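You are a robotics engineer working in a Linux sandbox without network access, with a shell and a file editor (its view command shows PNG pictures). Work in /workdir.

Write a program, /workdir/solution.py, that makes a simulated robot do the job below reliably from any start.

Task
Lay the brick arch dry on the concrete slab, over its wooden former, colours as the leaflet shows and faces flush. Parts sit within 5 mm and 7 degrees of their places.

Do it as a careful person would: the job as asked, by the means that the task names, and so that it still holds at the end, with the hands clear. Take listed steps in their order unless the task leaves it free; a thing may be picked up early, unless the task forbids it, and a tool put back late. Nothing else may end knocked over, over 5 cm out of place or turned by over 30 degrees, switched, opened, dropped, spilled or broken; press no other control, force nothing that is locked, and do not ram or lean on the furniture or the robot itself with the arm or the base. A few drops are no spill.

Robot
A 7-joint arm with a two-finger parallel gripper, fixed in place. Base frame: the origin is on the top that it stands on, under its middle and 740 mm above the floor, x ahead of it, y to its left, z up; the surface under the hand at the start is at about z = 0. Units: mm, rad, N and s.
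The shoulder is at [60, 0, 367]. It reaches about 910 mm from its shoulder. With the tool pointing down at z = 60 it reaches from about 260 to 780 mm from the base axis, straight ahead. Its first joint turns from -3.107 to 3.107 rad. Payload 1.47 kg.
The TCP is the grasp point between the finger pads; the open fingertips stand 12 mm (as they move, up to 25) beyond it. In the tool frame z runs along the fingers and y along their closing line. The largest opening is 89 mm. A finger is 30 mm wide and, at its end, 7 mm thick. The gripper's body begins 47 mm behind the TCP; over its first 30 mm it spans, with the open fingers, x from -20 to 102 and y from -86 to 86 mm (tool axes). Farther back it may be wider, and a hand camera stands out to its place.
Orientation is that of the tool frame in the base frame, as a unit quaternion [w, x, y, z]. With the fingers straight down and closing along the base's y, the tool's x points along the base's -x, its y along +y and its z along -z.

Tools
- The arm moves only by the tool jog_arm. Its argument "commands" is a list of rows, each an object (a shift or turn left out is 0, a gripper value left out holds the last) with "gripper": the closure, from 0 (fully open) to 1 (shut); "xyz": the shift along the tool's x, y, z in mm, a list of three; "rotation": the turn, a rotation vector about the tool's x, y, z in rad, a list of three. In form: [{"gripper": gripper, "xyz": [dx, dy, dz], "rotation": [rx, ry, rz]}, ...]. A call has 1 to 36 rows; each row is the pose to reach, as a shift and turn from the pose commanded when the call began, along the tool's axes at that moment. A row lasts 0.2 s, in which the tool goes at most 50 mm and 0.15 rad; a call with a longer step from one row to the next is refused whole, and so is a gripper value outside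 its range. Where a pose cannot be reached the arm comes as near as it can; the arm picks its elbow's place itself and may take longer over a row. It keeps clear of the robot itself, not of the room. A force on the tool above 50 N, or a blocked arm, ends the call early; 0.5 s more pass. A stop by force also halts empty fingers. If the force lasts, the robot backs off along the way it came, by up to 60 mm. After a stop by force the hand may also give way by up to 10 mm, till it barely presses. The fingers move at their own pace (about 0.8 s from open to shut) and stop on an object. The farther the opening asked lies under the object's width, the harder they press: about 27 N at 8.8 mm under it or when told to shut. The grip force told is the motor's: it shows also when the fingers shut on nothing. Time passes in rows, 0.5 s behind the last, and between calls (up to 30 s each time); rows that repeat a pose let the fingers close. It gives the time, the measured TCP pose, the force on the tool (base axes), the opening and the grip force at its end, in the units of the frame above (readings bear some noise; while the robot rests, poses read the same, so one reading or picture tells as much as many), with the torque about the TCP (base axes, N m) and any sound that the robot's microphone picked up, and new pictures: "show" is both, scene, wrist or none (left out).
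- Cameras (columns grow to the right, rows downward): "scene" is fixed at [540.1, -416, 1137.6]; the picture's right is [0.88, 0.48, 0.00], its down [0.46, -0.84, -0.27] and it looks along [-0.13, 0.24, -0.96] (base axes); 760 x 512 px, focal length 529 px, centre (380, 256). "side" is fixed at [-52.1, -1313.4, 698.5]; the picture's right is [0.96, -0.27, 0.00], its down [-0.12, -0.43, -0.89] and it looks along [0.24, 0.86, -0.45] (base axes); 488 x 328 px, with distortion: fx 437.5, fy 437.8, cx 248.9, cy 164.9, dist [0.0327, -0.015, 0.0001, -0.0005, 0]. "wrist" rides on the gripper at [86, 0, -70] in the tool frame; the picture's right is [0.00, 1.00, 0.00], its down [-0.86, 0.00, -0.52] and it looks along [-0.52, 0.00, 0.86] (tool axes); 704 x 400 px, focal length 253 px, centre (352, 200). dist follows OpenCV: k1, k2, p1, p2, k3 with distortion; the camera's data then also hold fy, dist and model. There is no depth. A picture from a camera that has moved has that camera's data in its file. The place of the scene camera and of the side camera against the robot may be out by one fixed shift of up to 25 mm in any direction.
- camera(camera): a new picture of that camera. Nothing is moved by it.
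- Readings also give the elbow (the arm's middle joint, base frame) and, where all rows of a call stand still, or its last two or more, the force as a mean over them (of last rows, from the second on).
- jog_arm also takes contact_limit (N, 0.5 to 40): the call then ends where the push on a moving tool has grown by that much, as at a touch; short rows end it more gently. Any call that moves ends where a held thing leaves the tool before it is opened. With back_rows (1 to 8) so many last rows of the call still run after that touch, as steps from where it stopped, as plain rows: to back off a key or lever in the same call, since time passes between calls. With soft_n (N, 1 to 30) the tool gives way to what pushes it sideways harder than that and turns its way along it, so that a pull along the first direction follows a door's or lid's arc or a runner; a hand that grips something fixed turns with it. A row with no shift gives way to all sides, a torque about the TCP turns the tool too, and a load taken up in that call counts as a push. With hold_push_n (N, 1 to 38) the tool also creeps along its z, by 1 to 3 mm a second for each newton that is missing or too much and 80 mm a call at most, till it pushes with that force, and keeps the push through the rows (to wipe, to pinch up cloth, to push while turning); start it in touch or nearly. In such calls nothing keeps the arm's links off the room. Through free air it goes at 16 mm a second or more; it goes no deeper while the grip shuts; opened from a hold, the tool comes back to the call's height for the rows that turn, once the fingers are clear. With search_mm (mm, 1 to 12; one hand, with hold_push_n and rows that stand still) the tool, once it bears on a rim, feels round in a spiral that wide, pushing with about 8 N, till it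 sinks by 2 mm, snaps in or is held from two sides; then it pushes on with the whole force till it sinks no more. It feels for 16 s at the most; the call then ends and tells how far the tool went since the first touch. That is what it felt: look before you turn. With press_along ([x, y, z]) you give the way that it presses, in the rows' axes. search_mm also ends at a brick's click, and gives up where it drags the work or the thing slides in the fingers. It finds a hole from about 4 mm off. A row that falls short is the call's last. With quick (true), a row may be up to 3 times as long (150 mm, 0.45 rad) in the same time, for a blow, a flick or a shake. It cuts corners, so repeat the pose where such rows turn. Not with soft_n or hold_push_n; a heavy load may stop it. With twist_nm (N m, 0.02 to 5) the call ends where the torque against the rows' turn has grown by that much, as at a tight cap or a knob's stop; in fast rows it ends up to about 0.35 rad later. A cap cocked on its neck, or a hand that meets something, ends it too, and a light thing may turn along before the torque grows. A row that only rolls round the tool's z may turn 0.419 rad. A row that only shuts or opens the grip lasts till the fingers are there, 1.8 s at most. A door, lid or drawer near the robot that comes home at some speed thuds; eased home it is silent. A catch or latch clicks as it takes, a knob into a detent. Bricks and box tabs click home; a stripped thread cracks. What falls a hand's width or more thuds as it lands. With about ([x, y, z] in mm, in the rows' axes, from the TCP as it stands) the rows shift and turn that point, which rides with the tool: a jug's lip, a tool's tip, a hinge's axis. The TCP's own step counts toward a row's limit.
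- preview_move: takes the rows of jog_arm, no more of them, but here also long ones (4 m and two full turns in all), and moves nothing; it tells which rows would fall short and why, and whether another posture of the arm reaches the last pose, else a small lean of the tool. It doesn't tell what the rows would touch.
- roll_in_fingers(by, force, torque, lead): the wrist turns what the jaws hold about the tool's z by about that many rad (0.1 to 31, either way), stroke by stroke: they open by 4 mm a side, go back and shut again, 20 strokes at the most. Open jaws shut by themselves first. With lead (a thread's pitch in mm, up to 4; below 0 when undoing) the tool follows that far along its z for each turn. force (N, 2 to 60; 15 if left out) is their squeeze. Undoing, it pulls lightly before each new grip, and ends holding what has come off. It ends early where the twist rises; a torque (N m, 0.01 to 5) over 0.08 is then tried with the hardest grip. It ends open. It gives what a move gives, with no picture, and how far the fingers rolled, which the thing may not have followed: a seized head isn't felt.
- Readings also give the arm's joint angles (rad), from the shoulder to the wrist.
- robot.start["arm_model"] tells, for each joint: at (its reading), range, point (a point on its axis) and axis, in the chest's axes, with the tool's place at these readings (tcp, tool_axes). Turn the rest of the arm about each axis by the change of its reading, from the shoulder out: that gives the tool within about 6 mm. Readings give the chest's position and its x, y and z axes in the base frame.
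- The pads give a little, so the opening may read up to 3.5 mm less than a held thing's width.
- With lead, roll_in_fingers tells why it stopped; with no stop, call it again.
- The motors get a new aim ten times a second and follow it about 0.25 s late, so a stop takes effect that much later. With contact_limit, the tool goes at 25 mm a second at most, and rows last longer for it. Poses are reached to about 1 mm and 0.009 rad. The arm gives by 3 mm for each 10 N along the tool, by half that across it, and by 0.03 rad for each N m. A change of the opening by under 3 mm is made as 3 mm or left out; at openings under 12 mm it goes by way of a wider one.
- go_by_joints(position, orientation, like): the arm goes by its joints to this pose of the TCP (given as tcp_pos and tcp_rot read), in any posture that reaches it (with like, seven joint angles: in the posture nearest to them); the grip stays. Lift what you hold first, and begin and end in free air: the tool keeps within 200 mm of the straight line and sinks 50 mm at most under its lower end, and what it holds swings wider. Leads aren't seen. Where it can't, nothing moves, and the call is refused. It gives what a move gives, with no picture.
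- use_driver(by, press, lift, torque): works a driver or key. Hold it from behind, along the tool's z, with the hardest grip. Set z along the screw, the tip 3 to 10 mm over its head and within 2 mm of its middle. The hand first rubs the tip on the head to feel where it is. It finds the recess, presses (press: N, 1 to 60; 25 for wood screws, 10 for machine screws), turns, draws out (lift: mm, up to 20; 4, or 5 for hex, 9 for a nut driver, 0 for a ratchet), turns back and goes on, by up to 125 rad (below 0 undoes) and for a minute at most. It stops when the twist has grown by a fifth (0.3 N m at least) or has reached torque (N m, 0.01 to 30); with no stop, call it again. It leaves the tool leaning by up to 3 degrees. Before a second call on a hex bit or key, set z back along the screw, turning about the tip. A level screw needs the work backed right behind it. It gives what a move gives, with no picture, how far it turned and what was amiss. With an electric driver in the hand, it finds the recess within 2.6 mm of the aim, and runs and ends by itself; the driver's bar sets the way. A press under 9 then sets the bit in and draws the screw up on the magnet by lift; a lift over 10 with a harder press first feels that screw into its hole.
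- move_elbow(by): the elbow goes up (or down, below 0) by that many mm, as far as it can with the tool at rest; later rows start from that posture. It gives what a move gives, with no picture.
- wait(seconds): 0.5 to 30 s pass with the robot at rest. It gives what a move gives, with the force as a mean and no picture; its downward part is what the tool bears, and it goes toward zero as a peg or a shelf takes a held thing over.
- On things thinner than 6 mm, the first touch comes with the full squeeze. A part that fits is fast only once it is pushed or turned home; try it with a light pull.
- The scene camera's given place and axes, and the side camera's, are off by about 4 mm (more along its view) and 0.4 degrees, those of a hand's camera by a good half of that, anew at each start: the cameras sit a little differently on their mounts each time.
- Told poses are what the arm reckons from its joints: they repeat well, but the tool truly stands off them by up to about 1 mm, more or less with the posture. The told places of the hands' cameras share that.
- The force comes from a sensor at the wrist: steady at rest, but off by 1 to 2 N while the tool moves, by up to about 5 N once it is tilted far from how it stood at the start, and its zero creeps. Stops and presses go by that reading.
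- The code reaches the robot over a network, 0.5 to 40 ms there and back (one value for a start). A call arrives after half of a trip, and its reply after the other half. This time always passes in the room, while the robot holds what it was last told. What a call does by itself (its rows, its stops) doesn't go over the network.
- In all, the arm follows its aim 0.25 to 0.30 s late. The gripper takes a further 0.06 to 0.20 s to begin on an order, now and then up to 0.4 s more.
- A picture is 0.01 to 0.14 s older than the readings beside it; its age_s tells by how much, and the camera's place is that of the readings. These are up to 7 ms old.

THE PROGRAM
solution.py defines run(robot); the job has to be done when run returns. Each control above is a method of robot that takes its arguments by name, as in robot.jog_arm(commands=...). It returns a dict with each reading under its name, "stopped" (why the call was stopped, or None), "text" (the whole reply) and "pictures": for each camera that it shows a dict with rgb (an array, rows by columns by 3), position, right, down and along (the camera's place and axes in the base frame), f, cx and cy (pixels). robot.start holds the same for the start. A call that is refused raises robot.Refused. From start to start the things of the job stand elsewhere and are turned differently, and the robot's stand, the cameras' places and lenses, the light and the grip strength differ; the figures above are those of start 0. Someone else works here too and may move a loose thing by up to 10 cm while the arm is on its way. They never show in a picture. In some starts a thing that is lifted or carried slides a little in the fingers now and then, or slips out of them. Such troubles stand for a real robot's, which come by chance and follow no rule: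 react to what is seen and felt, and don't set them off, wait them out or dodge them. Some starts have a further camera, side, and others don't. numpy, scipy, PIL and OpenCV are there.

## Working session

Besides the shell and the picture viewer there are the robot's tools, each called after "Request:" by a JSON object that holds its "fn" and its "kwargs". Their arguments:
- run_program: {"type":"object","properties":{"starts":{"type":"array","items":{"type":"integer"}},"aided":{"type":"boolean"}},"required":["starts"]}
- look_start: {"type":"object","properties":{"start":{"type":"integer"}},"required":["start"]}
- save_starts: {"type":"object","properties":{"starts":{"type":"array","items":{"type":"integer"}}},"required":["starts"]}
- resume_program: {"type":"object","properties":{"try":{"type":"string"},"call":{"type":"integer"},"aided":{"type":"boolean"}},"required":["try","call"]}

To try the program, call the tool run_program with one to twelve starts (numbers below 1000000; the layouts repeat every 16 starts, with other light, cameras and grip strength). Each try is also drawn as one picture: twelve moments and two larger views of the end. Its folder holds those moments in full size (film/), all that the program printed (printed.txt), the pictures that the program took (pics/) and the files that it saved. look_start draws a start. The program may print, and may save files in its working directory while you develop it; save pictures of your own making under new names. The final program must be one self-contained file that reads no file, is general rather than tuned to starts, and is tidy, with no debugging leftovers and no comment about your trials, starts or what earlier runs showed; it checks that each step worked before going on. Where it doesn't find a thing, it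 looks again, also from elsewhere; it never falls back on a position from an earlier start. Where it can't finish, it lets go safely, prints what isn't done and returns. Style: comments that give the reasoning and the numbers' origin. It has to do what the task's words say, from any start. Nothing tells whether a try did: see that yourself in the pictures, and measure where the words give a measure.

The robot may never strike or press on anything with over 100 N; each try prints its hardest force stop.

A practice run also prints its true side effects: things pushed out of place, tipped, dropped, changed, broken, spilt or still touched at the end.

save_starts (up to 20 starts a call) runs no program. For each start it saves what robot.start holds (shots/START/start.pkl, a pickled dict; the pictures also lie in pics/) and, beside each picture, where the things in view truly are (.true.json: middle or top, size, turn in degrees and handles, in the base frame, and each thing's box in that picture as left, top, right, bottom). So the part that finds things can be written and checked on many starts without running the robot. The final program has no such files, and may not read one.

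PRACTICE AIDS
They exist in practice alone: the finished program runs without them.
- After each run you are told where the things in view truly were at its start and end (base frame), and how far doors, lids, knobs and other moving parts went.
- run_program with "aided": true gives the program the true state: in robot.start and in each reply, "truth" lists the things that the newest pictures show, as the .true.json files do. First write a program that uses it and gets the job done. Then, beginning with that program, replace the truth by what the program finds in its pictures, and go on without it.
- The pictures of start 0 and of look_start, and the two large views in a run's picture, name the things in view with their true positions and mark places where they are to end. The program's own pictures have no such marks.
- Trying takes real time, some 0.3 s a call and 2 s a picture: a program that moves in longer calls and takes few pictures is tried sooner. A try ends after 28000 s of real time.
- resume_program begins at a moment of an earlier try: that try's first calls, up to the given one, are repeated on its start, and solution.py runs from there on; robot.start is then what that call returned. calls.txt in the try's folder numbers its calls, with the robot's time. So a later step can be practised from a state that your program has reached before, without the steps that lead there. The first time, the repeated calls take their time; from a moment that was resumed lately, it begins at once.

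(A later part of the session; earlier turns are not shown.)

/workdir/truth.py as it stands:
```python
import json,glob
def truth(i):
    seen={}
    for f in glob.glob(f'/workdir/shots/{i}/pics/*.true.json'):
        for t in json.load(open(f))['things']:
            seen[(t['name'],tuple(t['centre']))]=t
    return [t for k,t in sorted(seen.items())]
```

View /workdir/v/a.png

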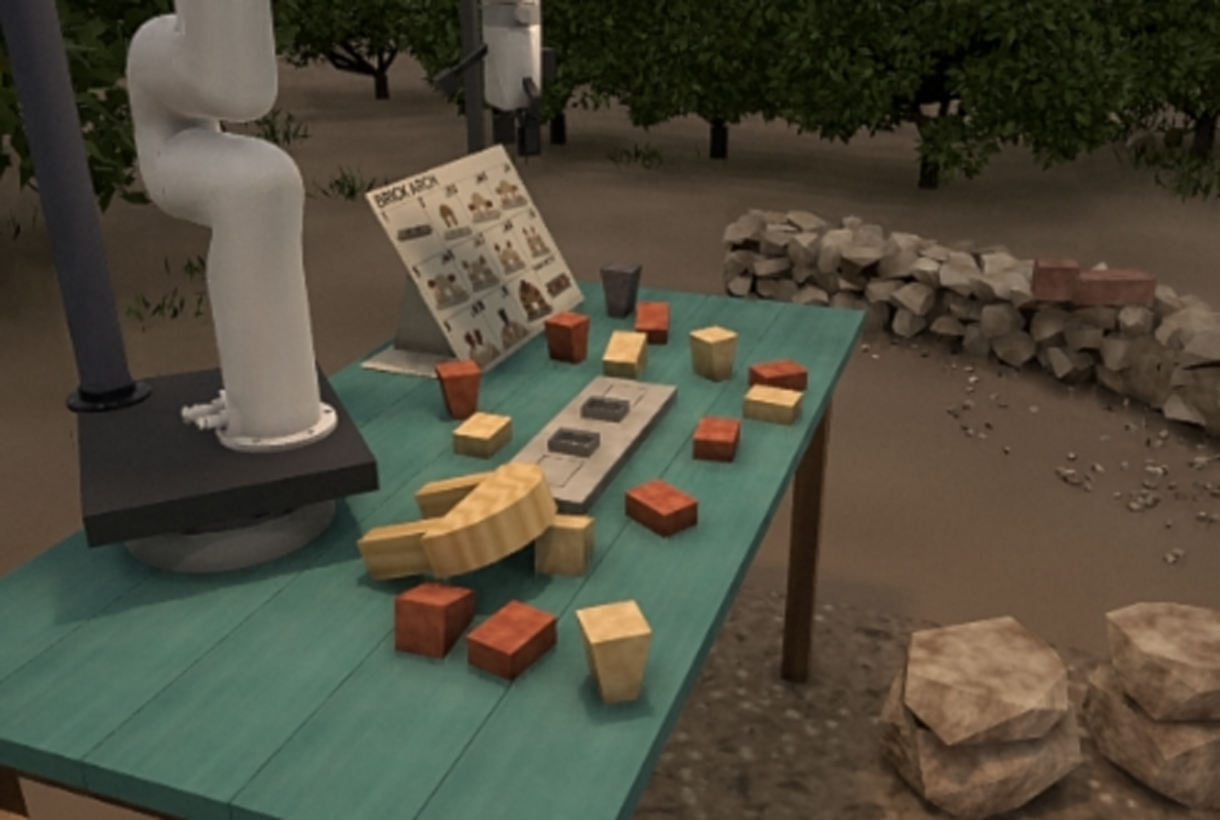

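View /workdir/v/b.png

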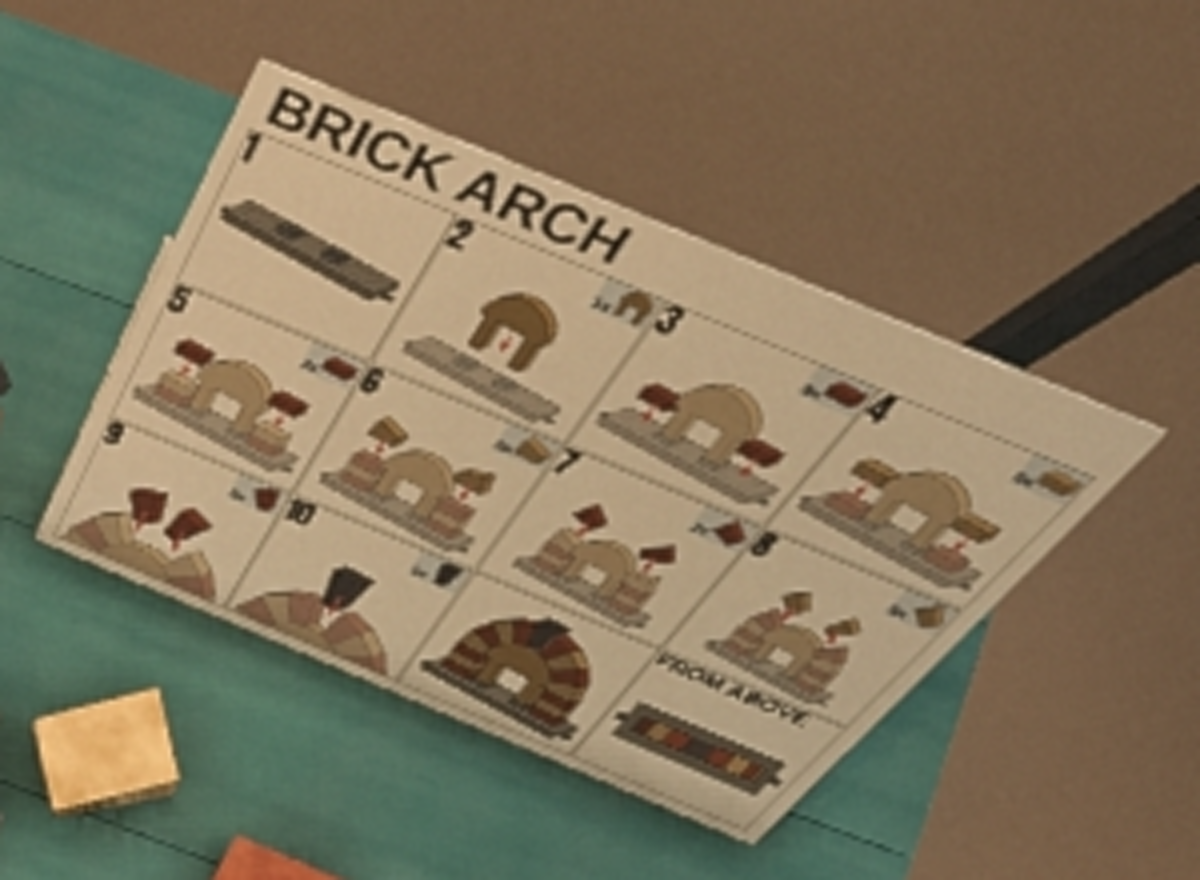

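Request:
{"fn": "save_starts", "kwargs": {"starts": [20,36,16,17,24,29,52,1003,5005,77777,123456,999999]}}

```text
shots/20: start.pkl, pics/000_scene.true.json, pics/000_wrist.true.json, pics/000_side.true.json
shots/36: start.pkl, pics/000_scene.true.json, pics/000_wrist.true.json, pics/000_side.true.json
shots/16: start.pkl, pics/000_scene.true.json, pics/000_wrist.true.json, pics/000_side.true.json
shots/17: start.pkl, pics/000_scene.true.json, pics/000_wrist.true.json, pics/000_side.true.json
shots/24: start.pkl, pics/000_scene.true.json, pics/000_wrist.true.json, pics/000_side.true.json
shots/29: start.pkl, pics/000_scene.true.json, pics/000_wrist.true.json, pics/000_side.true.json
shots/52: start.pkl, pics/000_scene.true.json, pics/000_wrist.true.json, pics/000_side.true.json
shots/1003: start.pkl, pics/000_scene.true.json, pics/000_wrist.true.json, pics/000_side.true.json
shots/5005: start.pkl, pics/000_scene.true.json, pics/000_wrist.true.json, pics/000_side.true.json
shots/77777: start.pkl, pics/000_scene.true.json, pics/000_wrist.true.json, pics/000_side.true.json
shots/123456: start.pkl, pics/000_scene.true.json, pics/000_wrist.true.json, pics/000_side.true.json
shots/999999: start.pkl, pics/000_scene.true.json, pics/000_wrist.true.json, pics/000_side.true.json
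```

```bash
cd /workdir; python3 -c "
from truth import *
import numpy as np, pickle
for i in [4,20,36,52,0,16,123456,1,17,77777,8,24,13,29,5005,11,1003,15,999999]:
    T=truth(i)
    d=pickle.load(open(f'shots/{i}/start.pkl','rb'))
    print(i,i%16,[(t['centre'],t['yaw'],t['tilt']) for t in T if 'former' in t['name'] or 'key' in t['name']],d['tcp_pos'],d['pictures']['scene']['position'],d['pictures']['scene']['f'],list(d['pictures']),d['chest position'], {k:[a for a in p if a in ('dist','model')] for k,p in d['pictures'].items()})
"; pip list 2>/dev/null | head -50
```

```text
4 4 [([696.0, 468.0, 42.0], -47.0, 0), ([211.0, -198.0, 50.0], 43.0, 70)] [452.0, 284.1, 338.2] [ 697.8 -151.5 1147.5] 578.5 ['scene', 'wrist', 'side'] [-0.1, 0.1, 366.9] {'scene': [], 'wrist': [], 'side': ['dist', 'model']}
20 4 [([696.0, 468.0, 42.0], -47.0, 0), ([211.0, -198.0, 50.0], 43.0, 70)] [458.6, 59.0, 304.4] [ 867.4 -194.1 1462. ] 703.4 ['scene', 'wrist', 'side'] [0.1, -0.3, 367.3] {'scene': [], 'wrist': [], 'side': ['dist', 'model']}
36 4 [([696.0, 468.0, 42.0], -47.0, 0), ([211.0, -198.0, 50.0], 43.0, 70)] [464.4, -193.6, 302.3] [ 591.2 -192.  1158. ] 642.8 ['scene', 'wrist', 'side'] [0.2, -0.1, 367.1] {'scene': [], 'wrist': [], 'side': ['dist', 'model']}
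52 4 [([696.0, 468.0, 42.0], -47.0, 0), ([211.0, -198.0, 50.0], 43.0, 70)] [416.8, -247.5, 367.0] [ 402.9  141.9 1166.5] 599.1 ['scene', 'wrist', 'side'] [-0.2, -0.0, 366.9] {'scene': [], 'wrist': [], 'side': ['dist', 'model']}
0 0 [([512.0, 153.0, 42.0], 148.0, 0), ([22.0, -223.0, 87.0], 28.0, 0)] [406.3, 119.0, 364.6] [ 540.1 -416.  1137.6] 528.6 ['scene', 'wrist', 'side'] [-0.1, -0.0, 367.0] {'scene': [], 'wrist': [], 'side': ['dist', 'model']}
16 0 [([512.0, 153.0, 42.0], 148.0, 0), ([22.0, -223.0, 87.0], 28.0, 0)] [440.6, -141.6, 311.6] [ 670.9 -103.5 1140.6] 487.1 ['scene', 'wrist', 'side'] [-0.0, 0.1, 367.1] {'scene': [], 'wrist': [], 'side': ['dist', 'model']}
123456 0 [([512.0, 153.0, 42.0], 148.0, 0), ([22.0, -223.0, 87.0], 28.0, 0)] [472.1, -177.1, 278.8] [ 837.9 -300.3 1450. ] 703.4 ['scene', 'wrist', 'side'] [0.1, 0.1, 367.1] {'scene': [], 'wrist': [], 'side': ['dist', 'model']}
1 1 [([170.0, 337.0, 42.0], 73.0, 0), ([197.0, -271.0, 87.0], 84.0, 0)] [441.5, -139.1, 303.7] [ 469.5   59.  1210.3] 516.5 ['scene', 'wrist', 'side'] [-0.1, 0.0, 366.8] {'scene': [], 'wrist': [], 'side': ['dist', 'model']}
17 1 [([170.0, 337.0, 42.0], 73.0, 0), ([197.0, -271.0, 87.0], 84.0, 0)] [477.8, 237.9, 302.1] [ 632.5  123.9 1186.3] 620.5 ['scene', 'wrist', 'side'] [-0.2, -0.1, 367.1] {'scene': [], 'wrist': [], 'side': ['dist', 'model']}
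77777 1 [([170.0, 337.0, 42.0], 73.0, 0), ([197.0, -271.0, 87.0], 84.0, 0)] [468.1, 211.4, 302.2] [ 684.   213.5 1167.8] 652.8 ['scene', 'wrist', 'side'] [-0.1, 0.0, 367.2] {'scene': [], 'wrist': [], 'side': ['dist', 'model']}
8 8 [([213.0, 615.0, 42.0], 98.0, 0), ([216.0, -206.0, 87.0], -92.0, 0)] [406.1, 343.9, 328.4] [ 955.4  342.9 1440.4] 703.4 ['scene', 'wrist', 'side'] [0.1, 0.0, 367.0] {'scene': [], 'wrist': [], 'side': ['dist', 'model']}
24 8 [([213.0, 615.0, 42.0], 98.0, 0), ([216.0, -206.0, 87.0], -92.0, 0)] [462.2, 32.3, 299.6] [ 615.6  549.1 1135.2] 457.0 ['scene', 'wrist', 'side'] [0.2, -0.1, 367.0] {'scene': [], 'wrist': [], 'side': ['dist', 'model']}
13 13 [([775.0, 198.0, 42.0], -136.0, 0), ([390.0, -156.0, 87.0], -139.0, 0)] [291.0, 217.8, 287.6] [ 633.7 -248.5 1188. ] 607.9 ['scene', 'wrist', 'side'] [0.2, -0.0, 367.1] {'scene': [], 'wrist': [], 'side': ['dist', 'model']}
29 13 [([775.0, 199.0, 42.0], -136.0, 0), ([390.0, -156.0, 87.0], -139.0, 0)] [430.4, -170.6, 369.4] [ 589.1 -289.4 1194.5] 555.2 ['scene', 'wrist', 'side'] [0.1, -0.2, 367.0] {'scene': [], 'wrist': [], 'side': ['dist', 'model']}
5005 13 [([775.0, 198.0, 42.0], -136.0, 0), ([390.0, -156.0, 87.0], -139.0, 0)] [326.7, -216.3, 342.0] [ 774.5 -381.  1138. ] 676.8 ['scene', 'wrist', 'side'] [-0.1, 0.3, 366.9] {'scene': [], 'wrist': [], 'side': ['dist', 'model']}
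11 11 [([153.0, 269.0, 42.0], 128.0, 0), ([222.0, -183.0, 87.0], -81.0, 0)] [188.7, 324.4, 347.7] [ 736.4  260.9 1116.3] 606.2 ['scene', 'wrist', 'side'] [-0.1, -0.0, 366.9] {'scene': [], 'wrist': [], 'side': ['dist', 'model']}
1003 11 [([153.0, 269.0, 42.0], 128.0, 0), ([222.0, -183.0, 87.0], -81.0, 0)] [453.3, -92.4, 282.1] [ 452.3  275.4 1171.3] 498.5 ['scene', 'wrist', 'side'] [-0.1, -0.0, 366.9] {'scene': [], 'wrist': [], 'side': ['dist', 'model']}
15 15 [([616.0, 270.0, 42.0], 10.0, 0), ([150.0, -479.0, 87.0], 26.0, 0)] [453.1, -95.2, 322.6] [ 763.1 -282.7 1161.7] 534.7 ['scene', 'wrist', 'side'] [-0.0, 0.0, 366.8] {'scene': [], 'wrist': [], 'side': ['dist', 'model']}
999999 15 [([616.0, 270.0, 42.0], 10.0, 0), ([150.0, -479.0, 87.0], 26.0, 0)] [270.9, -253.4, 285.2] [ 667.  -494.9 1141.1] 661.6 ['scene', 'wrist', 'side'] [-0.0, -0.1, 367.0] {'scene': [], 'wrist': [], 'side': ['dist', 'model']}
```

```bash
cd /workdir
python3 - <<'E'
import pickle, numpy as np
from scipy.spatial.transform import Rotation as Ro
np.set_printoptions(precision=2,suppress=True,linewidth=150)
# zero-pose screw axes from each start's arm_model
for i in [0,1,5,20]:
    d=pickle.load(open(f'shots/{i}/start.pkl','rb')); m=d['arm_model']
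    P=np.array(m['point']);A=np.array(m['axis']);q=np.array(m['at']);tcp=np.array(m['tcp']);R=np.array(m['tool_axes']).T
    for j in range(7):
        Rj=Ro.from_rotvec(-q[j]*A[j]).as_matrix(); p=P[j].copy()
        P[j+1:]=(P[j+1:]-p)@Rj.T+p; A[j+1:]=A[j+1:]@Rj.T; tcp=Rj@(tcp-p)+p; R=Rj@R
    print(i); print(np.hstack([P,A])); print(tcp,R.round(3).tolist())
E
python3 - <<'E'
import cv2,numpy as np,pickle
# wrist views that happen to show the leaflet's finished arch, and scene crops
ims=[]
for i in [20,36,52,16,17,24,29,1003,5005,77777,123456,999999]:
    ims.append(cv2.resize(cv2.imread(f'/workdir/shots/{i}/pics/000_scene.png'),(570,384),interpolation=cv2.INTER_AREA))
cv2.imwrite('/workdir/v/a.png',np.vstack([np.hstack(ims[3*k:3*k+3]) for k in range(4)]))
E
```

```text
0
[[ 60.     0.     0.     0.     0.     1.  ]
 [ 60.     0.     0.    -0.     1.     0.  ]
 [ 60.02  -0.01 293.03  -0.    -0.     1.  ]
 [112.55  -0.04 293.05   0.     1.    -0.  ]
 [ 35.08   0.04 635.53  -0.     0.     1.  ]
 [ 35.08   0.04 635.53  -0.     1.    -0.  ]
 [-40.94  -0.02 732.53   0.     0.     1.  ]]
[-40.95  -0.02 882.33] [[-1.0, -0.0, 0.0], [0.0, -1.0, 0.0], [0.0, 0.0, 1.0]]
1
[[ 60.     0.     0.     0.     0.     1.  ]
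 [ 60.     0.     0.    -0.     1.     0.  ]
 [ 60.04  -0.02 293.03  -0.     0.     1.  ]
 [112.59   0.01 293.02  -0.     1.    -0.  ]
 [ 35.1    0.01 635.46  -0.     0.     1.  ]
 [ 35.1    0.01 635.46  -0.     1.    -0.  ]
 [-40.93   0.01 732.46  -0.     0.     1.  ]]
[-40.96  -0.04 882.26] [[-1.0, 0.0, -0.0], [-0.0, -1.0, 0.0], [-0.0, 0.0, 1.0]]
5
[[ 60.     0.     0.     0.     0.     1.  ]
 [ 60.     0.     0.     0.     1.     0.  ]
 [ 59.93   0.   293.05  -0.    -0.     1.  ]
 [112.49  -0.05 293.05   0.     1.    -0.  ]
 [ 34.99   0.   635.58   0.     0.     1.  ]
 [ 34.99   0.   635.58   0.     1.    -0.  ]
 [-41.02   0.02 732.55  -0.     0.     1.  ]]
[-41.1    0.02 882.35] [[-1.0, -0.0, -0.0], [0.0, -1.0, 0.0], [-0.0, 0.0, 1.0]]
20
[[ 60.     0.     0.     0.     0.     1.  ]
 [ 60.     0.     0.     0.     1.     0.  ]
 [ 60.02   0.04 293.07  -0.     0.     1.  ]
 [112.52   0.03 293.04   0.     1.    -0.  ]
 [ 35.05   0.08 635.6    0.     0.     1.  ]
 [ 35.05   0.08 635.6   -0.     1.    -0.  ]
 [-40.88   0.04 732.57   0.     0.     1.  ]]
[-40.79   0.01 882.37] [[-1.0, 0.0, 0.0], [-0.0, -1.0, 0.0], [0.0, 0.0, 1.0]]
```

View /workdir/v/a.png

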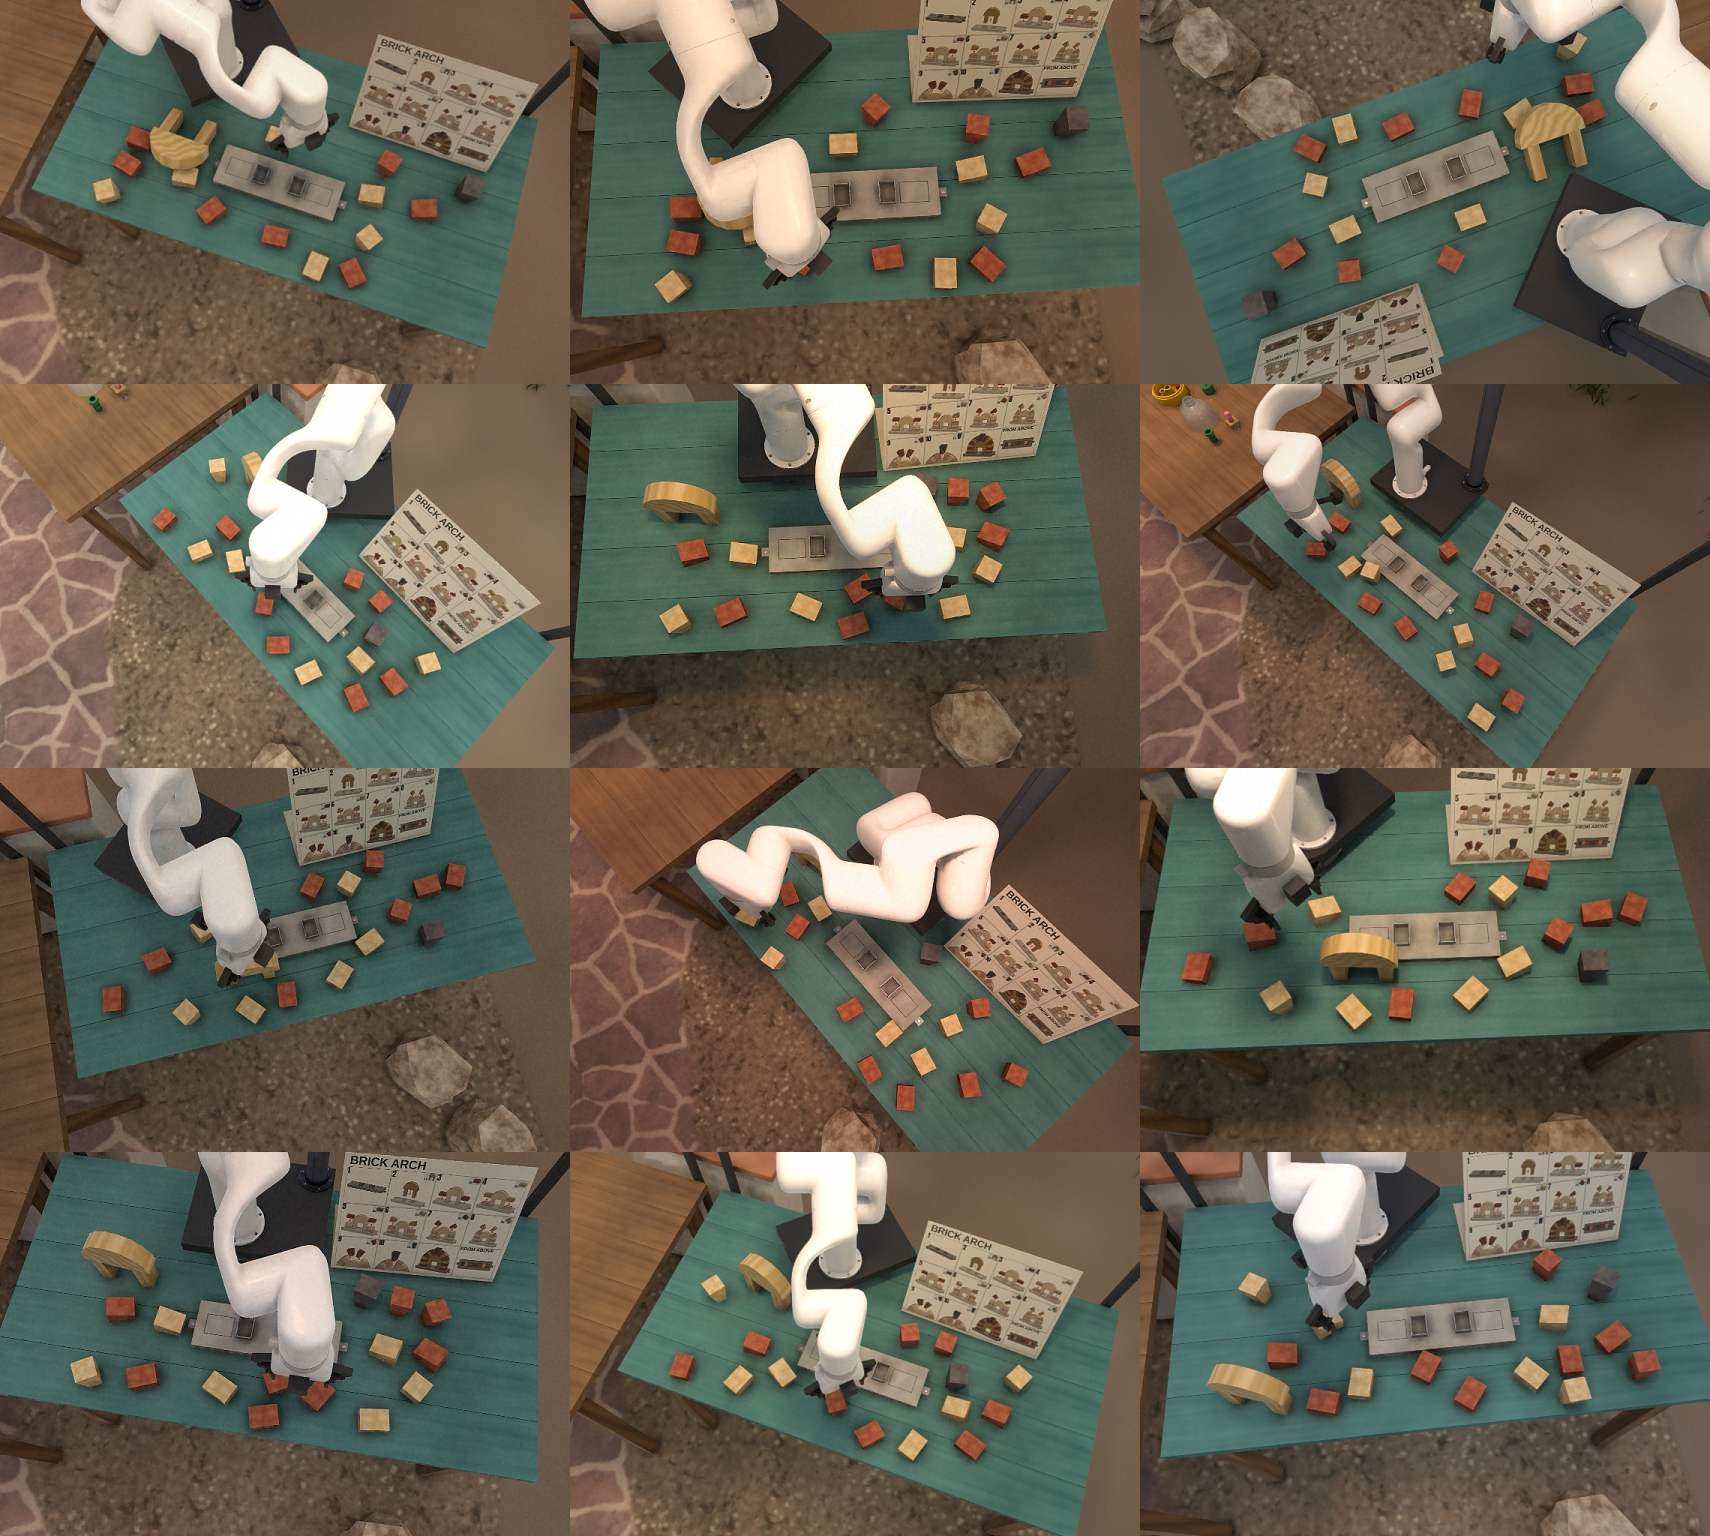

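```bash
mkdir -p /workdir/dev; cd /workdir; cat > dev/kin0.py <<'E'
import numpy as np, pickle
from scipy.spatial.transform import Rotation as Ro
JP=np.array([[60,0,367],[60,0,367],[60,0,660],[112.5,0,660],[35,0,1002.5],[35,0,1002.5],[-41,0,1099.5]],float)
JA=np.array([[0,0,1],[0,1,0]]*3+[[0,0,1]],float)
TCP0=np.array([-41,0,1249.3]); R0=np.diag([-1.,-1,1])
LO=np.array([-3.05,-2.02,-3.05,-0.05,-3.05,-1.65,-3.05]);HI=np.array([3.05,2.05,3.05,3.15,3.05,3.1,3.05])
def rot(v): return Ro.from_rotvec(v).as_matrix()
def fk(q):
    R=np.eye(3);t=np.zeros(3);P=[];A=[]
    for j in range(7):
        p=R@JP[j]+t;a=R@JA[j];P.append(p);A.append(a)
        Rj=rot(a*q[j]);R=Rj@R;t=Rj@(t-p)+p
    return R@TCP0+t,R@R0,np.array(P),np.array(A)
def ik(p,R,q0=None):
    best=None
    a=np.arctan2(p[1],p[0]-60)
    for q7 in (0,-2,2):
        q=np.array([a,0.2,0,1.8,0,1.14,q7]) if q0 is None else np.array(q0,float)
        for it in range(100):
            t,Rt,P,A=fk(q)
            e=np.r_[(p-t)/200,Ro.from_matrix(R@Rt.T).as_rotvec()]
            J=np.vstack([np.cross(A,t-P).T/200,A.T])
            Ji=J.T@np.linalg.inv(J@J.T+1e-4*np.eye(6))
            g=np.zeros(7);g[2]=-q[2]*.5
            dq=Ji@e+(np.eye(7)-Ji@J)@g*(it<80)
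            q=np.clip(q+dq*min(1,.4/max(abs(dq).max(),1e-9)),LO,HI)
        if np.linalg.norm(e)<2e-3: return q
    return None
def quat(R):
    x,y,z,w=Ro.from_matrix(R).as_quat();return [w,x,y,z]
def pose(r):
    w,x,y,z=r['tcp_rot'];return np.array(r['tcp_pos']),Ro.from_quat([x,y,z,w]).as_matrix()
def tool(yaw,pitch=0):
    # tool x points along yaw; pitch>0 swings tool z toward tool x
    x=np.array([np.cos(yaw),np.sin(yaw),0]);z=np.array([0,0,-1.]);R=np.c_[x,np.cross(z,x),z]
    return R@rot([0,pitch,0])
CAMP=np.array([86,0,-70.]);CAMZ=np.array([-.518,0,.855])
def view(target,yaw,pitch,dist):
    R=tool(yaw,pitch);c=np.array(target)-R@CAMZ*dist
    return c-R@CAMP,R
E
cat > solution.py <<'E'
import sys; sys.path.insert(0,'/workdir/dev')
E
cat dev/kin0.py > solution.py; cat >> solution.py <<'E'
def run(robot):
    log=[]
    def go(p,R,cams=('wrist',)):
        q=ik(np.array(p,float),R)
        print('target',np.round(p),None if q is None else q.round(2))
        if q is None: return
        try:
            r=robot.go_by_joints(position=[float(v) for v in p],orientation=[float(v) for v in quat(R)],like=[float(v) for v in q])
        except robot.Refused as e:
            print('refused',e);return
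        pp,RR=pose(r)
        print(r['t'],r['stopped'],(pp-p).round(1),Ro.from_matrix(RR@R.T).as_rotvec().round(4),r['joint angles'],r['force'])
        for c in cams:
            c2=robot.camera(camera=c); log.append(c2)
        return r
    print(robot.start.keys()); print(robot.start.get('truth'))
    r=go([400,0,400],tool(0))
    print(r['text']); print(log[-1]['text'],log[-1].keys())
    r=go([150,-400,420],tool(-1.2),('scene','side','wrist'))
    S=np.array([400,-65,20.]);a=np.radians(43)
    for k in range(4):
        go(*view(S,a+k*np.pi/2,.2,260))
    for k in (1,3):
        go(*view(S,a+k*np.pi/2,-.25,280))
    for k in (1,3):
        go(*view(S,a+k*np.pi/2,.3,180))
    go([400,0,400],tool(0),())
    go(*view([370,330,130],a-np.pi/2,-.15,290))
    go([400,0,400],tool(0),())
    go(*view([22,-223,100],np.radians(28-90),-.2,300))
    go(*view([22,-223,100],np.radians(28),.1,300))
    go(*view([150,-50,60],np.radians(0),-.3,400))
    r=robot.preview_move(commands=[{'xyz':[0,0,50]}]);print(r)
    r=robot.preview_move(commands=[{'xyz':[700,0,50]}]);print(r['text'])
    r=robot.jog_arm(commands=[{'xyz':[0,0,-20],'gripper':.3}],show='wrist');print(r['text']);log.append(r)
    for g in (.2,.25,.4,.6,1,0):
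        r=robot.jog_arm(commands=[{'gripper':g}],show='wrist');print(g,r['t'],r['grip_width']);log.append(r)
    pickle.dump(log,open('log.pkl','wb'))
E
```

```text
(no output)
```

Request:
{"fn": "run_program", "kwargs": {"starts": [0], "aided": true}}

```text
start 0: the program ran to its end; ended at 62 s after 41 calls; force stops 0; side effects: none; picture: runs/004_start0/film.png
truly, at the start (base frame, mm): wooden former middle [22.0, -223.0, 87.0], turned 28.0 degrees; red straight brick middle [421.0, -181.0, 15.0], turned 173.0 degrees; red straight brick middle [549.0, -134.0, 15.0], turned -86.0 degrees; beige straight brick middle [252.0, -405.0, 15.0], turned -64.0 degrees; beige straight brick middle [625.0, -41.0, 15.0], turned 117.0 degrees; red straight brick middle [145.0, -539.0, 15.0], turned 143.0 degrees; red straight brick middle [689.0, 100.0, 15.0], turned 25.0 degrees; beige wedge brick middle [286.0, -284.0, 20.0], turned 14.0 degrees; beige wedge brick middle [585.0, 115.0, 20.0], turned 42.0 degrees; red wedge brick middle [171.0, -319.0, 20.0], turned 50.0 degrees; red wedge brick middle [644.0, 210.0, 20.0], turned 34.0 degrees; beige wedge brick middle [-45.0, -370.0, 33.0], turned -78.0 degrees; beige wedge brick middle [586.0, 306.0, 33.0], turned 108.0 degrees; red wedge brick middle [339.0, 93.0, 33.0], turned 160.0 degrees; red wedge brick middle [408.0, 173.0, 33.0], turned -48.0 degrees; grey keystone middle [512.0, 153.0, 42.0], turned 148.0 degrees
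truly, at the end (base frame, mm): wooden former middle [22.0, -223.0, 87.0], turned 28.0 degrees; red straight brick middle [421.0, -181.0, 15.0], turned 173.0 degrees; red straight brick middle [549.0, -134.0, 15.0], turned -86.0 degrees; beige straight brick middle [252.0, -405.0, 15.0], turned -64.0 degrees; beige straight brick middle [625.0, -41.0, 15.0], turned 117.0 degrees; red straight brick middle [145.0, -539.0, 15.0], turned 143.0 degrees; red straight brick middle [689.0, 100.0, 15.0], turned 25.0 degrees; beige wedge brick middle [286.0, -284.0, 20.0], turned 14.0 degrees; beige wedge brick middle [585.0, 115.0, 20.0], turned 42.0 degrees; red wedge brick middle [171.0, -319.0, 20.0], turned 50.0 degrees; red wedge brick middle [644.0, 210.0, 20.0], turned 34.0 degrees; beige wedge brick middle [-45.0, -370.0, 33.0], turned -78.0 degrees; beige wedge brick middle [586.0, 306.0, 33.0], turned 108.0 degrees; red wedge brick middle [339.0, 93.0, 33.0], turned 160.0 degrees; red wedge brick middle [408.0, 173.0, 33.0], turned -48.0 degrees; grey keystone middle [512.0, 153.0, 42.0], turned 148.0 degrees
 straight brick', 'centre': [252.0, -405.0, 15.0], 'size': [68.0, 50.0, 30.0], 'yaw': -64.0, 'tilt': 0, 'foot_top_z': [0.0, 30.0]}, {'name': 'beige straight brick', 'centre': [625.0, -41.0, 15.0], 'size': [68.0, 50.0, 30.0], 'yaw': 117.0, 'tilt': 0, 'foot_top_z': [0.0, 30.0]}, {'name': 'red straight brick', 'centre': [145.0, -539.0, 15.0], 'size': [68.0, 50.0, 30.0], 'yaw': 143.0, 'tilt': 0, 'foot_top_z': [0.0, 30.0]}, {'name': 'red straight brick', 'centre': [689.0, 100.0, 15.0], 'size': [68.0, 50.0, 30.0], 'yaw': 25.0, 'tilt': 0, 'foot_top_z': [0.0, 30.0]}, {'name': 'beige wedge brick', 'centre': [286.0, -284.0, 20.0], 'size': [53.0, 50.0, 66.0], 'yaw': 14.0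, 'tilt': 80, 'foot_top_z': [-11.0, 52.0]}, {'name': 'beige wedge brick', 'centre': [585.0, 115.0, 20.0], 'size': [53.0, 50.0, 66.0], 'yaw': 42.0, 'tilt': 80, 'foot_top_z': [-11.0, 52.0]}, {'name': 'red wedge brick', 'centre': [171.0, -319.0, 20.0], 'size': [53.0, 50.0, 66.0], 'yaw': 50.0, 'tilt': 80, 'foot_top_z': [-11.0, 52.0]}, {'name': 'red wedge brick', 'centre': [644.0, 210.0, 20.0], 'size': [53.0, 50.0, 66.0], 'yaw': 34.0, 'tilt': 80, 'foot_top_z': [-11.0, 52.0]}, {'name': 'beige wedge brick', 'centre': [-45.0, -370.0, 33.0], 'size': [53.0, 50.0, 66.0], 'yaw': -78.0, 'tilt': 0, 'foot_top_z': [0.0, 66.0]}, {'name': 'beige wedge brick', 'centre': [586.0, 306.0, 33.0], 'size': [53.0, 50.0, 66.0], 'yaw': 108.0, 'tilt': 0, 'foot_top_z': [0.0, 66.0]}, {'name': 'red wedge brick', 'centre': [339.0, 93.0, 33.0], 'size': [53.0, 50.0, 66.0], 'yaw': 160.0, 'tilt': 0, 'foot_top_z': [0.0, 66.0]}, {'name': 'red wedge brick', 'centre': [408.0, 173.0, 33.0], 'size': [53.0, 50.0, 66.0], 'yaw': -48.0, 'tilt': 0, 'foot_top_z': [0.0, 66.0]}, {'name': 'grey keystone', 'centre': [512.0, 153.0, 42.0], 'size': [59.0, 50.0, 84.0], 'yaw': 148.0, 'tilt': 0, 'foot_top_z': [0.0, 84.0]}], 'pictures': {}}
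would fall short: row 1 (row 1: the arm is stretched; short by 316.0 mm and 0.0 rad; no clear posture reaches the last pose from here)
t: 54.2
tcp_pos: [352.3, -50.0, 302.7]
tcp_rot: [0.001, 0.988, 0.001, -0.151]
force: [0.0, -0.9, -1.5]
torque: [0.12, 0.05, -0.04]
grip_width: 62.1
grip_force: 0.1
joint angles: [-0.141, -0.311, 0.003, 2.396, -0.042, 1.356, -0.124]
elbow: [21.1, 6.1, 662.1]
joints allow a turn about the tool's z of: [3.316, -4.189]
chest position: [-0.1, -0.0, 367.0]
chest axes: [[1.0, 0.0, 0.0], [0.0, 1.0, 0.0], [0.0, 0.0, 1.0]]
0.2 55.2 70.7
0.25 56.1 66.9
0.4 57.5 52.8
0.6 58.7 36.0
1 59.8 0.0
0 61.8 88.8
```

```bash
cd /workdir/runs/004_start0; ls . pics | head -80; cut -c1-200 printed.txt | head -70; cat calls.txt | head -8
```

```text
.:
calls.txt
film
film.png
log.pkl
pics
printed.txt
solution.py

pics:
000_scene.json
000_scene.png
000_side.json
000_side.png
000_wrist.json
000_wrist.png
002_wrist.json
002_wrist.png
005_scene.json
005_scene.png
006_side.json
006_side.png
007_wrist.json
007_wrist.png
009_wrist.json
009_wrist.png
011_wrist.json
011_wrist.png
014_wrist.json
014_wrist.png
016_wrist.json
016_wrist.png
019_wrist.json
019_wrist.png
021_wrist.json
021_wrist.png
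024_wrist.json
024_wrist.png
027_wrist.json
027_wrist.png
031_wrist.json
031_wrist.png
034_wrist.json
034_wrist.png
037_wrist.json
037_wrist.png
039_wrist.json
039_wrist.png
042_wrist.json
042_wrist.png
043_wrist.json
043_wrist.png
045_wrist.json
045_wrist.png
046_wrist.json
046_wrist.png
047_wrist.json
047_wrist.png
048_wrist.json
048_wrist.png
049_wrist.json
049_wrist.png
dict_keys(['stopped', 'text', 't', 'tcp_pos', 'tcp_rot', 'force', 'torque', 'grip_width', 'grip_force', 'joint angles', 'elbow', 'chest position', 'chest axes', 'truth', 'pictures', 'arm_model'])
[{'name': 'wooden former', 'centre': [22.0, -223.0, 87.0], 'size': [169.0, 44.0, 175.0], 'yaw': 28.0, 'tilt': 0, 'foot_top_z': [0.0, 175.0]}, {'name': 'red straight brick', 'centre': [421.0, -181.0, 1
target [400   0 400] [ 0.   -0.47  0.    2.28  0.    1.33  0.  ]
3.5 None [ 0.2  0.2 -0.4] [ 0.     0.002 -0.002] [0.009, -0.473, -0.005, 2.281, -0.003, 1.335, 0.005] [-0.3, -0.2, -0.1]
t: 3.5
tcp_pos: [400.2, 0.2, 399.6]
tcp_rot: [0.0, 1.0, -0.001, -0.001]
force: [-0.3, -0.2, -0.1]
torque: [0.01, -0.04, -0.01]
grip_width: 88.8
grip_force: 0.1
joint angles: [0.009, -0.473, -0.005, 2.281, -0.003, 1.335, 0.005]
elbow: [-26.9, -0.8, 651.9]
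chest position: [-0.1, -0.0, 367.0]
chest axes: [[1.0, 0.0, 0.0], [0.0, 1.0, 0.0], [0.0, 0.0, 1.0]]
taken dict_keys(['stopped', 'text', 'taken', 'truth', 'pictures'])
target [ 150 -400  420] [-1.35 -0.23  0.    2.02  0.    1.36 -0.15]
6.0 None [-0.2 -0.4  0.2] [0.0006 0.0044 0.0018] [-1.377, -0.232, 0.026, 2.018, 0.002, 1.36, -0.154] [-0.2, -0.5, -0.3]
target [413. -53. 179.] [-0.19 -0.15 -0.    2.73  0.36  0.47 -1.26]
8.2 None [ 0.3  0.2 -0.4] [0.     0.002  0.0006] [-0.19, -0.15, -0.002, 2.73, 0.36, 0.469, -1.257] [0.0, -0.3, -0.4]
target [388. -52. 179.] [-0.22 -0.07 -0.    2.58  0.16  0.81 -2.66]
10.6 None [-0.6  0.3  0.1] [0.0008 0.0005 0.0018] [-0.105, -0.073, -0.113, 2.576, 0.145, 0.81, -2.649] [-0.1, -1.1, -0.8]
target [387. -77. 179.] [-0.15 -0.09  0.    2.6  -0.23  0.77  2.41]
17.0 None [-0.3 -0.1 -0.3] [ 0.0014 -0.0014 -0.0033] [-0.284, -0.087, 0.133, 2.601, -0.211, 0.763, 2.403] [-0.3, -0.4, -0.3]
target [412. -78. 179.] [-0.2  -0.16  0.    2.76 -0.31  0.4   0.9 ]
19.5 None [-0.7  0.4  0.4] [ 0.0029  0.002  -0.0026] [-0.185, -0.164, -0.012, 2.759, -0.302, 0.401, 0.895] [-0.1, 0.1, 0.2]
target [332.   7. 170.] [ 0.09 -0.46 -0.    3.04 -0.47  0.45 -1.82]
23.3 None [-0.4  0.1 -0.2] [-0.0002  0.0008 -0.0007] [0.103, -0.456, -0.014, 3.037, -0.48, 0.452, -1.808] [-0.7, 0.1, 0.2]
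target [ 468. -137.  170.] [-0.37  0.27 -0.    2.16  0.13  0.94  0.36]
26.5 None [ 0.1 -0.1  0.3] [ 0.0002 -0.0008 -0.0007] [-0.347, 0.271, -0.028, 2.161, 0.143, 0.941, 0.351] [0.0, -0.9, -0.8]
target [412. -78. 102.] [-0.29  0.28  0.    2.41  0.23  0.72 -2.8 ]
30.8 None [-0.2  0.3 -0.4] [ 0.0021 -0.0032  0.002 ] [-0.319, 0.281, 0.033, 2.412, 0.22, 0.717, -2.796] [0.2, -0.8, -0.7]
target [388. -52. 102.] [-0.26  0.1   0.    2.76 -1.4   0.16  1.93]
36.9 None [-0.2  0.5 -0.4] [-0.0003 -0.0019  0.0046] [-0.133, 0.105, -0.131, 2.754, -1.414, 0.143, 1.948] [-0.4, -0.1, 0.9]
target [400   0 400] [ 0.   -0.47  0.    2.28  0.    1.33  0.  ]
39.9 None [-0.7  0.2  0.2] [0.002 0.    0.006] [0.007, -0.478, -0.005, 2.283, 0.0, 1.335, -0.003] [0.1, -0.3, 0.2]
target [431. 264. 296.] [ 0.55  0.01 -0.    2.12  0.17  1.05  1.29]
42.1 None [-0.5  0.3 -0.6] [-0.0041  0.0001 -0.0001] [0.482, 0.009, 0.073, 2.121, 0.166, 1.049, 1.29] [0.2, -0.3, -0.5]
target [400   0 400] [ 0.   -0.47  0.    2.28  0.    1.33  0.  ]
44.3 None [-0.3 -0.  -0.4] [0.004 0.002 0.002] [0.003, -0.475, -0.005, 2.283, 0.0, 1.337, -0.002] [-0.3, -0.6, -0.1]
target [  71. -316.  269.] [-1.48 -0.3   0.    2.5  -0.09  1.13 -0.36]
46.7 None [-0.9  0.2 -0.6] [-0.0019  0.0021  0.0012] [-1.508, -0.304, 0.021, 2.501, -0.08, 1.127, -0.365] [-0.1, -0.8, -0.9]
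target [  67. -199.  292.] [-1.63 -0.98 -0.    2.86  0.09  1.31 -2.15]
49.5 None [-0.2  0.1  0. ] [0.0005 0.0053 0.0009] [-1.583, -0.983, -0.04, 2.864, 0.049, 1.309, -2.108] [-0.3, -0.1, -0.1]
target [346. -50. 284.] [-0.14 -0.31  0.    2.45 -0.04  1.3  -0.12]
52.9 None [0.  0.  0.2] [-0.0017  0.0033  0.0023] [-0.141, -0.309, 0.002, 2.45, -0.045, 1.3, -0.124] [-0.2, -0.9, -0.9]
{'stopped': None, 'text': 'every row is in reach', 'every row is in reach': '', 'truth': [{'name': 'wooden former', 'centre': [22.0, -223.0, 87.0], 'size': [169.0, 44.0, 175.0], 'yaw': 28.0, 'tilt': 0
would fall short: row 1 (row 1: the arm is stretched; short by 316.0 mm and 0.0 rad; no clear posture reaches the last pose from here)
t: 54.2
tcp_pos: [352.3, -50.0, 302.7]
tcp_rot: [0.001, 0.988, 0.001, -0.151]
force: [0.0, -0.9, -1.5]
torque: [0.12, 0.05, -0.04]
grip_width: 62.1
grip_force: 0.1
joint angles: [-0.141, -0.311, 0.003, 2.396, -0.042, 1.356, -0.124]
elbow: [21.1, 6.1, 662.1]
joints allow a turn about the tool's z of: [3.316, -4.189]
chest position: [-0.1, -0.0, 367.0]
chest axes: [[1.0, 0.0, 0.0], [0.0, 1.0, 0.0], [0.0, 0.0, 1.0]]
0.2 55.2 70.7
0.25 56.1 66.9
0.4 57.5 52.8
0.6 58.7 36.0
1 59.8 0.0
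0 61.8 88.8
1 3.5 s go_by_joints
2 3.6 s camera
3 6.0 s go_by_joints
4 6.1 s camera
5 6.1 s camera
6 6.1 s camera
7 8.2 s go_by_joints
8 8.2 s camera
```

```bash
cd /workdir; cat > dev/mont.py <<'E'
import sys,cv2,numpy as np
def mont(files,out,cols=2,scale=1.0):
    ims=[cv2.imread(f) if isinstance(f,str) else f for f in files]
    ims=[cv2.resize(i,None,fx=scale,fy=scale,interpolation=cv2.INTER_CUBIC if scale>1 else cv2.INTER_AREA) for i in ims]
    h=max(i.shape[0] for i in ims);w=max(i.shape[1] for i in ims)
    rows=(len(ims)+cols-1)//cols
    M=np.zeros((rows*h,cols*w,3),np.uint8)
    for k,i in enumerate(ims): M[k//cols*h:k//cols*h+i.shape[0],k%cols*w:k%cols*w+i.shape[1]]=i
    cv2.imwrite(out,M)
if __name__=='__main__':
    mont(sys.argv[4:],sys.argv[1],int(sys.argv[2]),float(sys.argv[3]))
E
cd runs/004_start0/pics; python3 /workdir/dev/mont.py /workdir/v/a.png 2 1 009_wrist.png 011_wrist.png 019_wrist.png 024_wrist.png 034_wrist.png 037_wrist.png 039_wrist.png 048_wrist.png;  python3 /workdir/dev/mont.py /workdir/v/b.png 1 2 031_wrist.png; cat 009_wrist.json
```

```text
{"position": [464.3, -5.3, 264.4], "right": [0.6811, -0.7323, 0.0014], "down": [-0.6894, -0.6405, 0.3383], "along": [-0.2468, -0.2314, -0.9411], "f": 252.9, "cx": 352.0, "cy": 200.0, "age_s": 0.04}
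```

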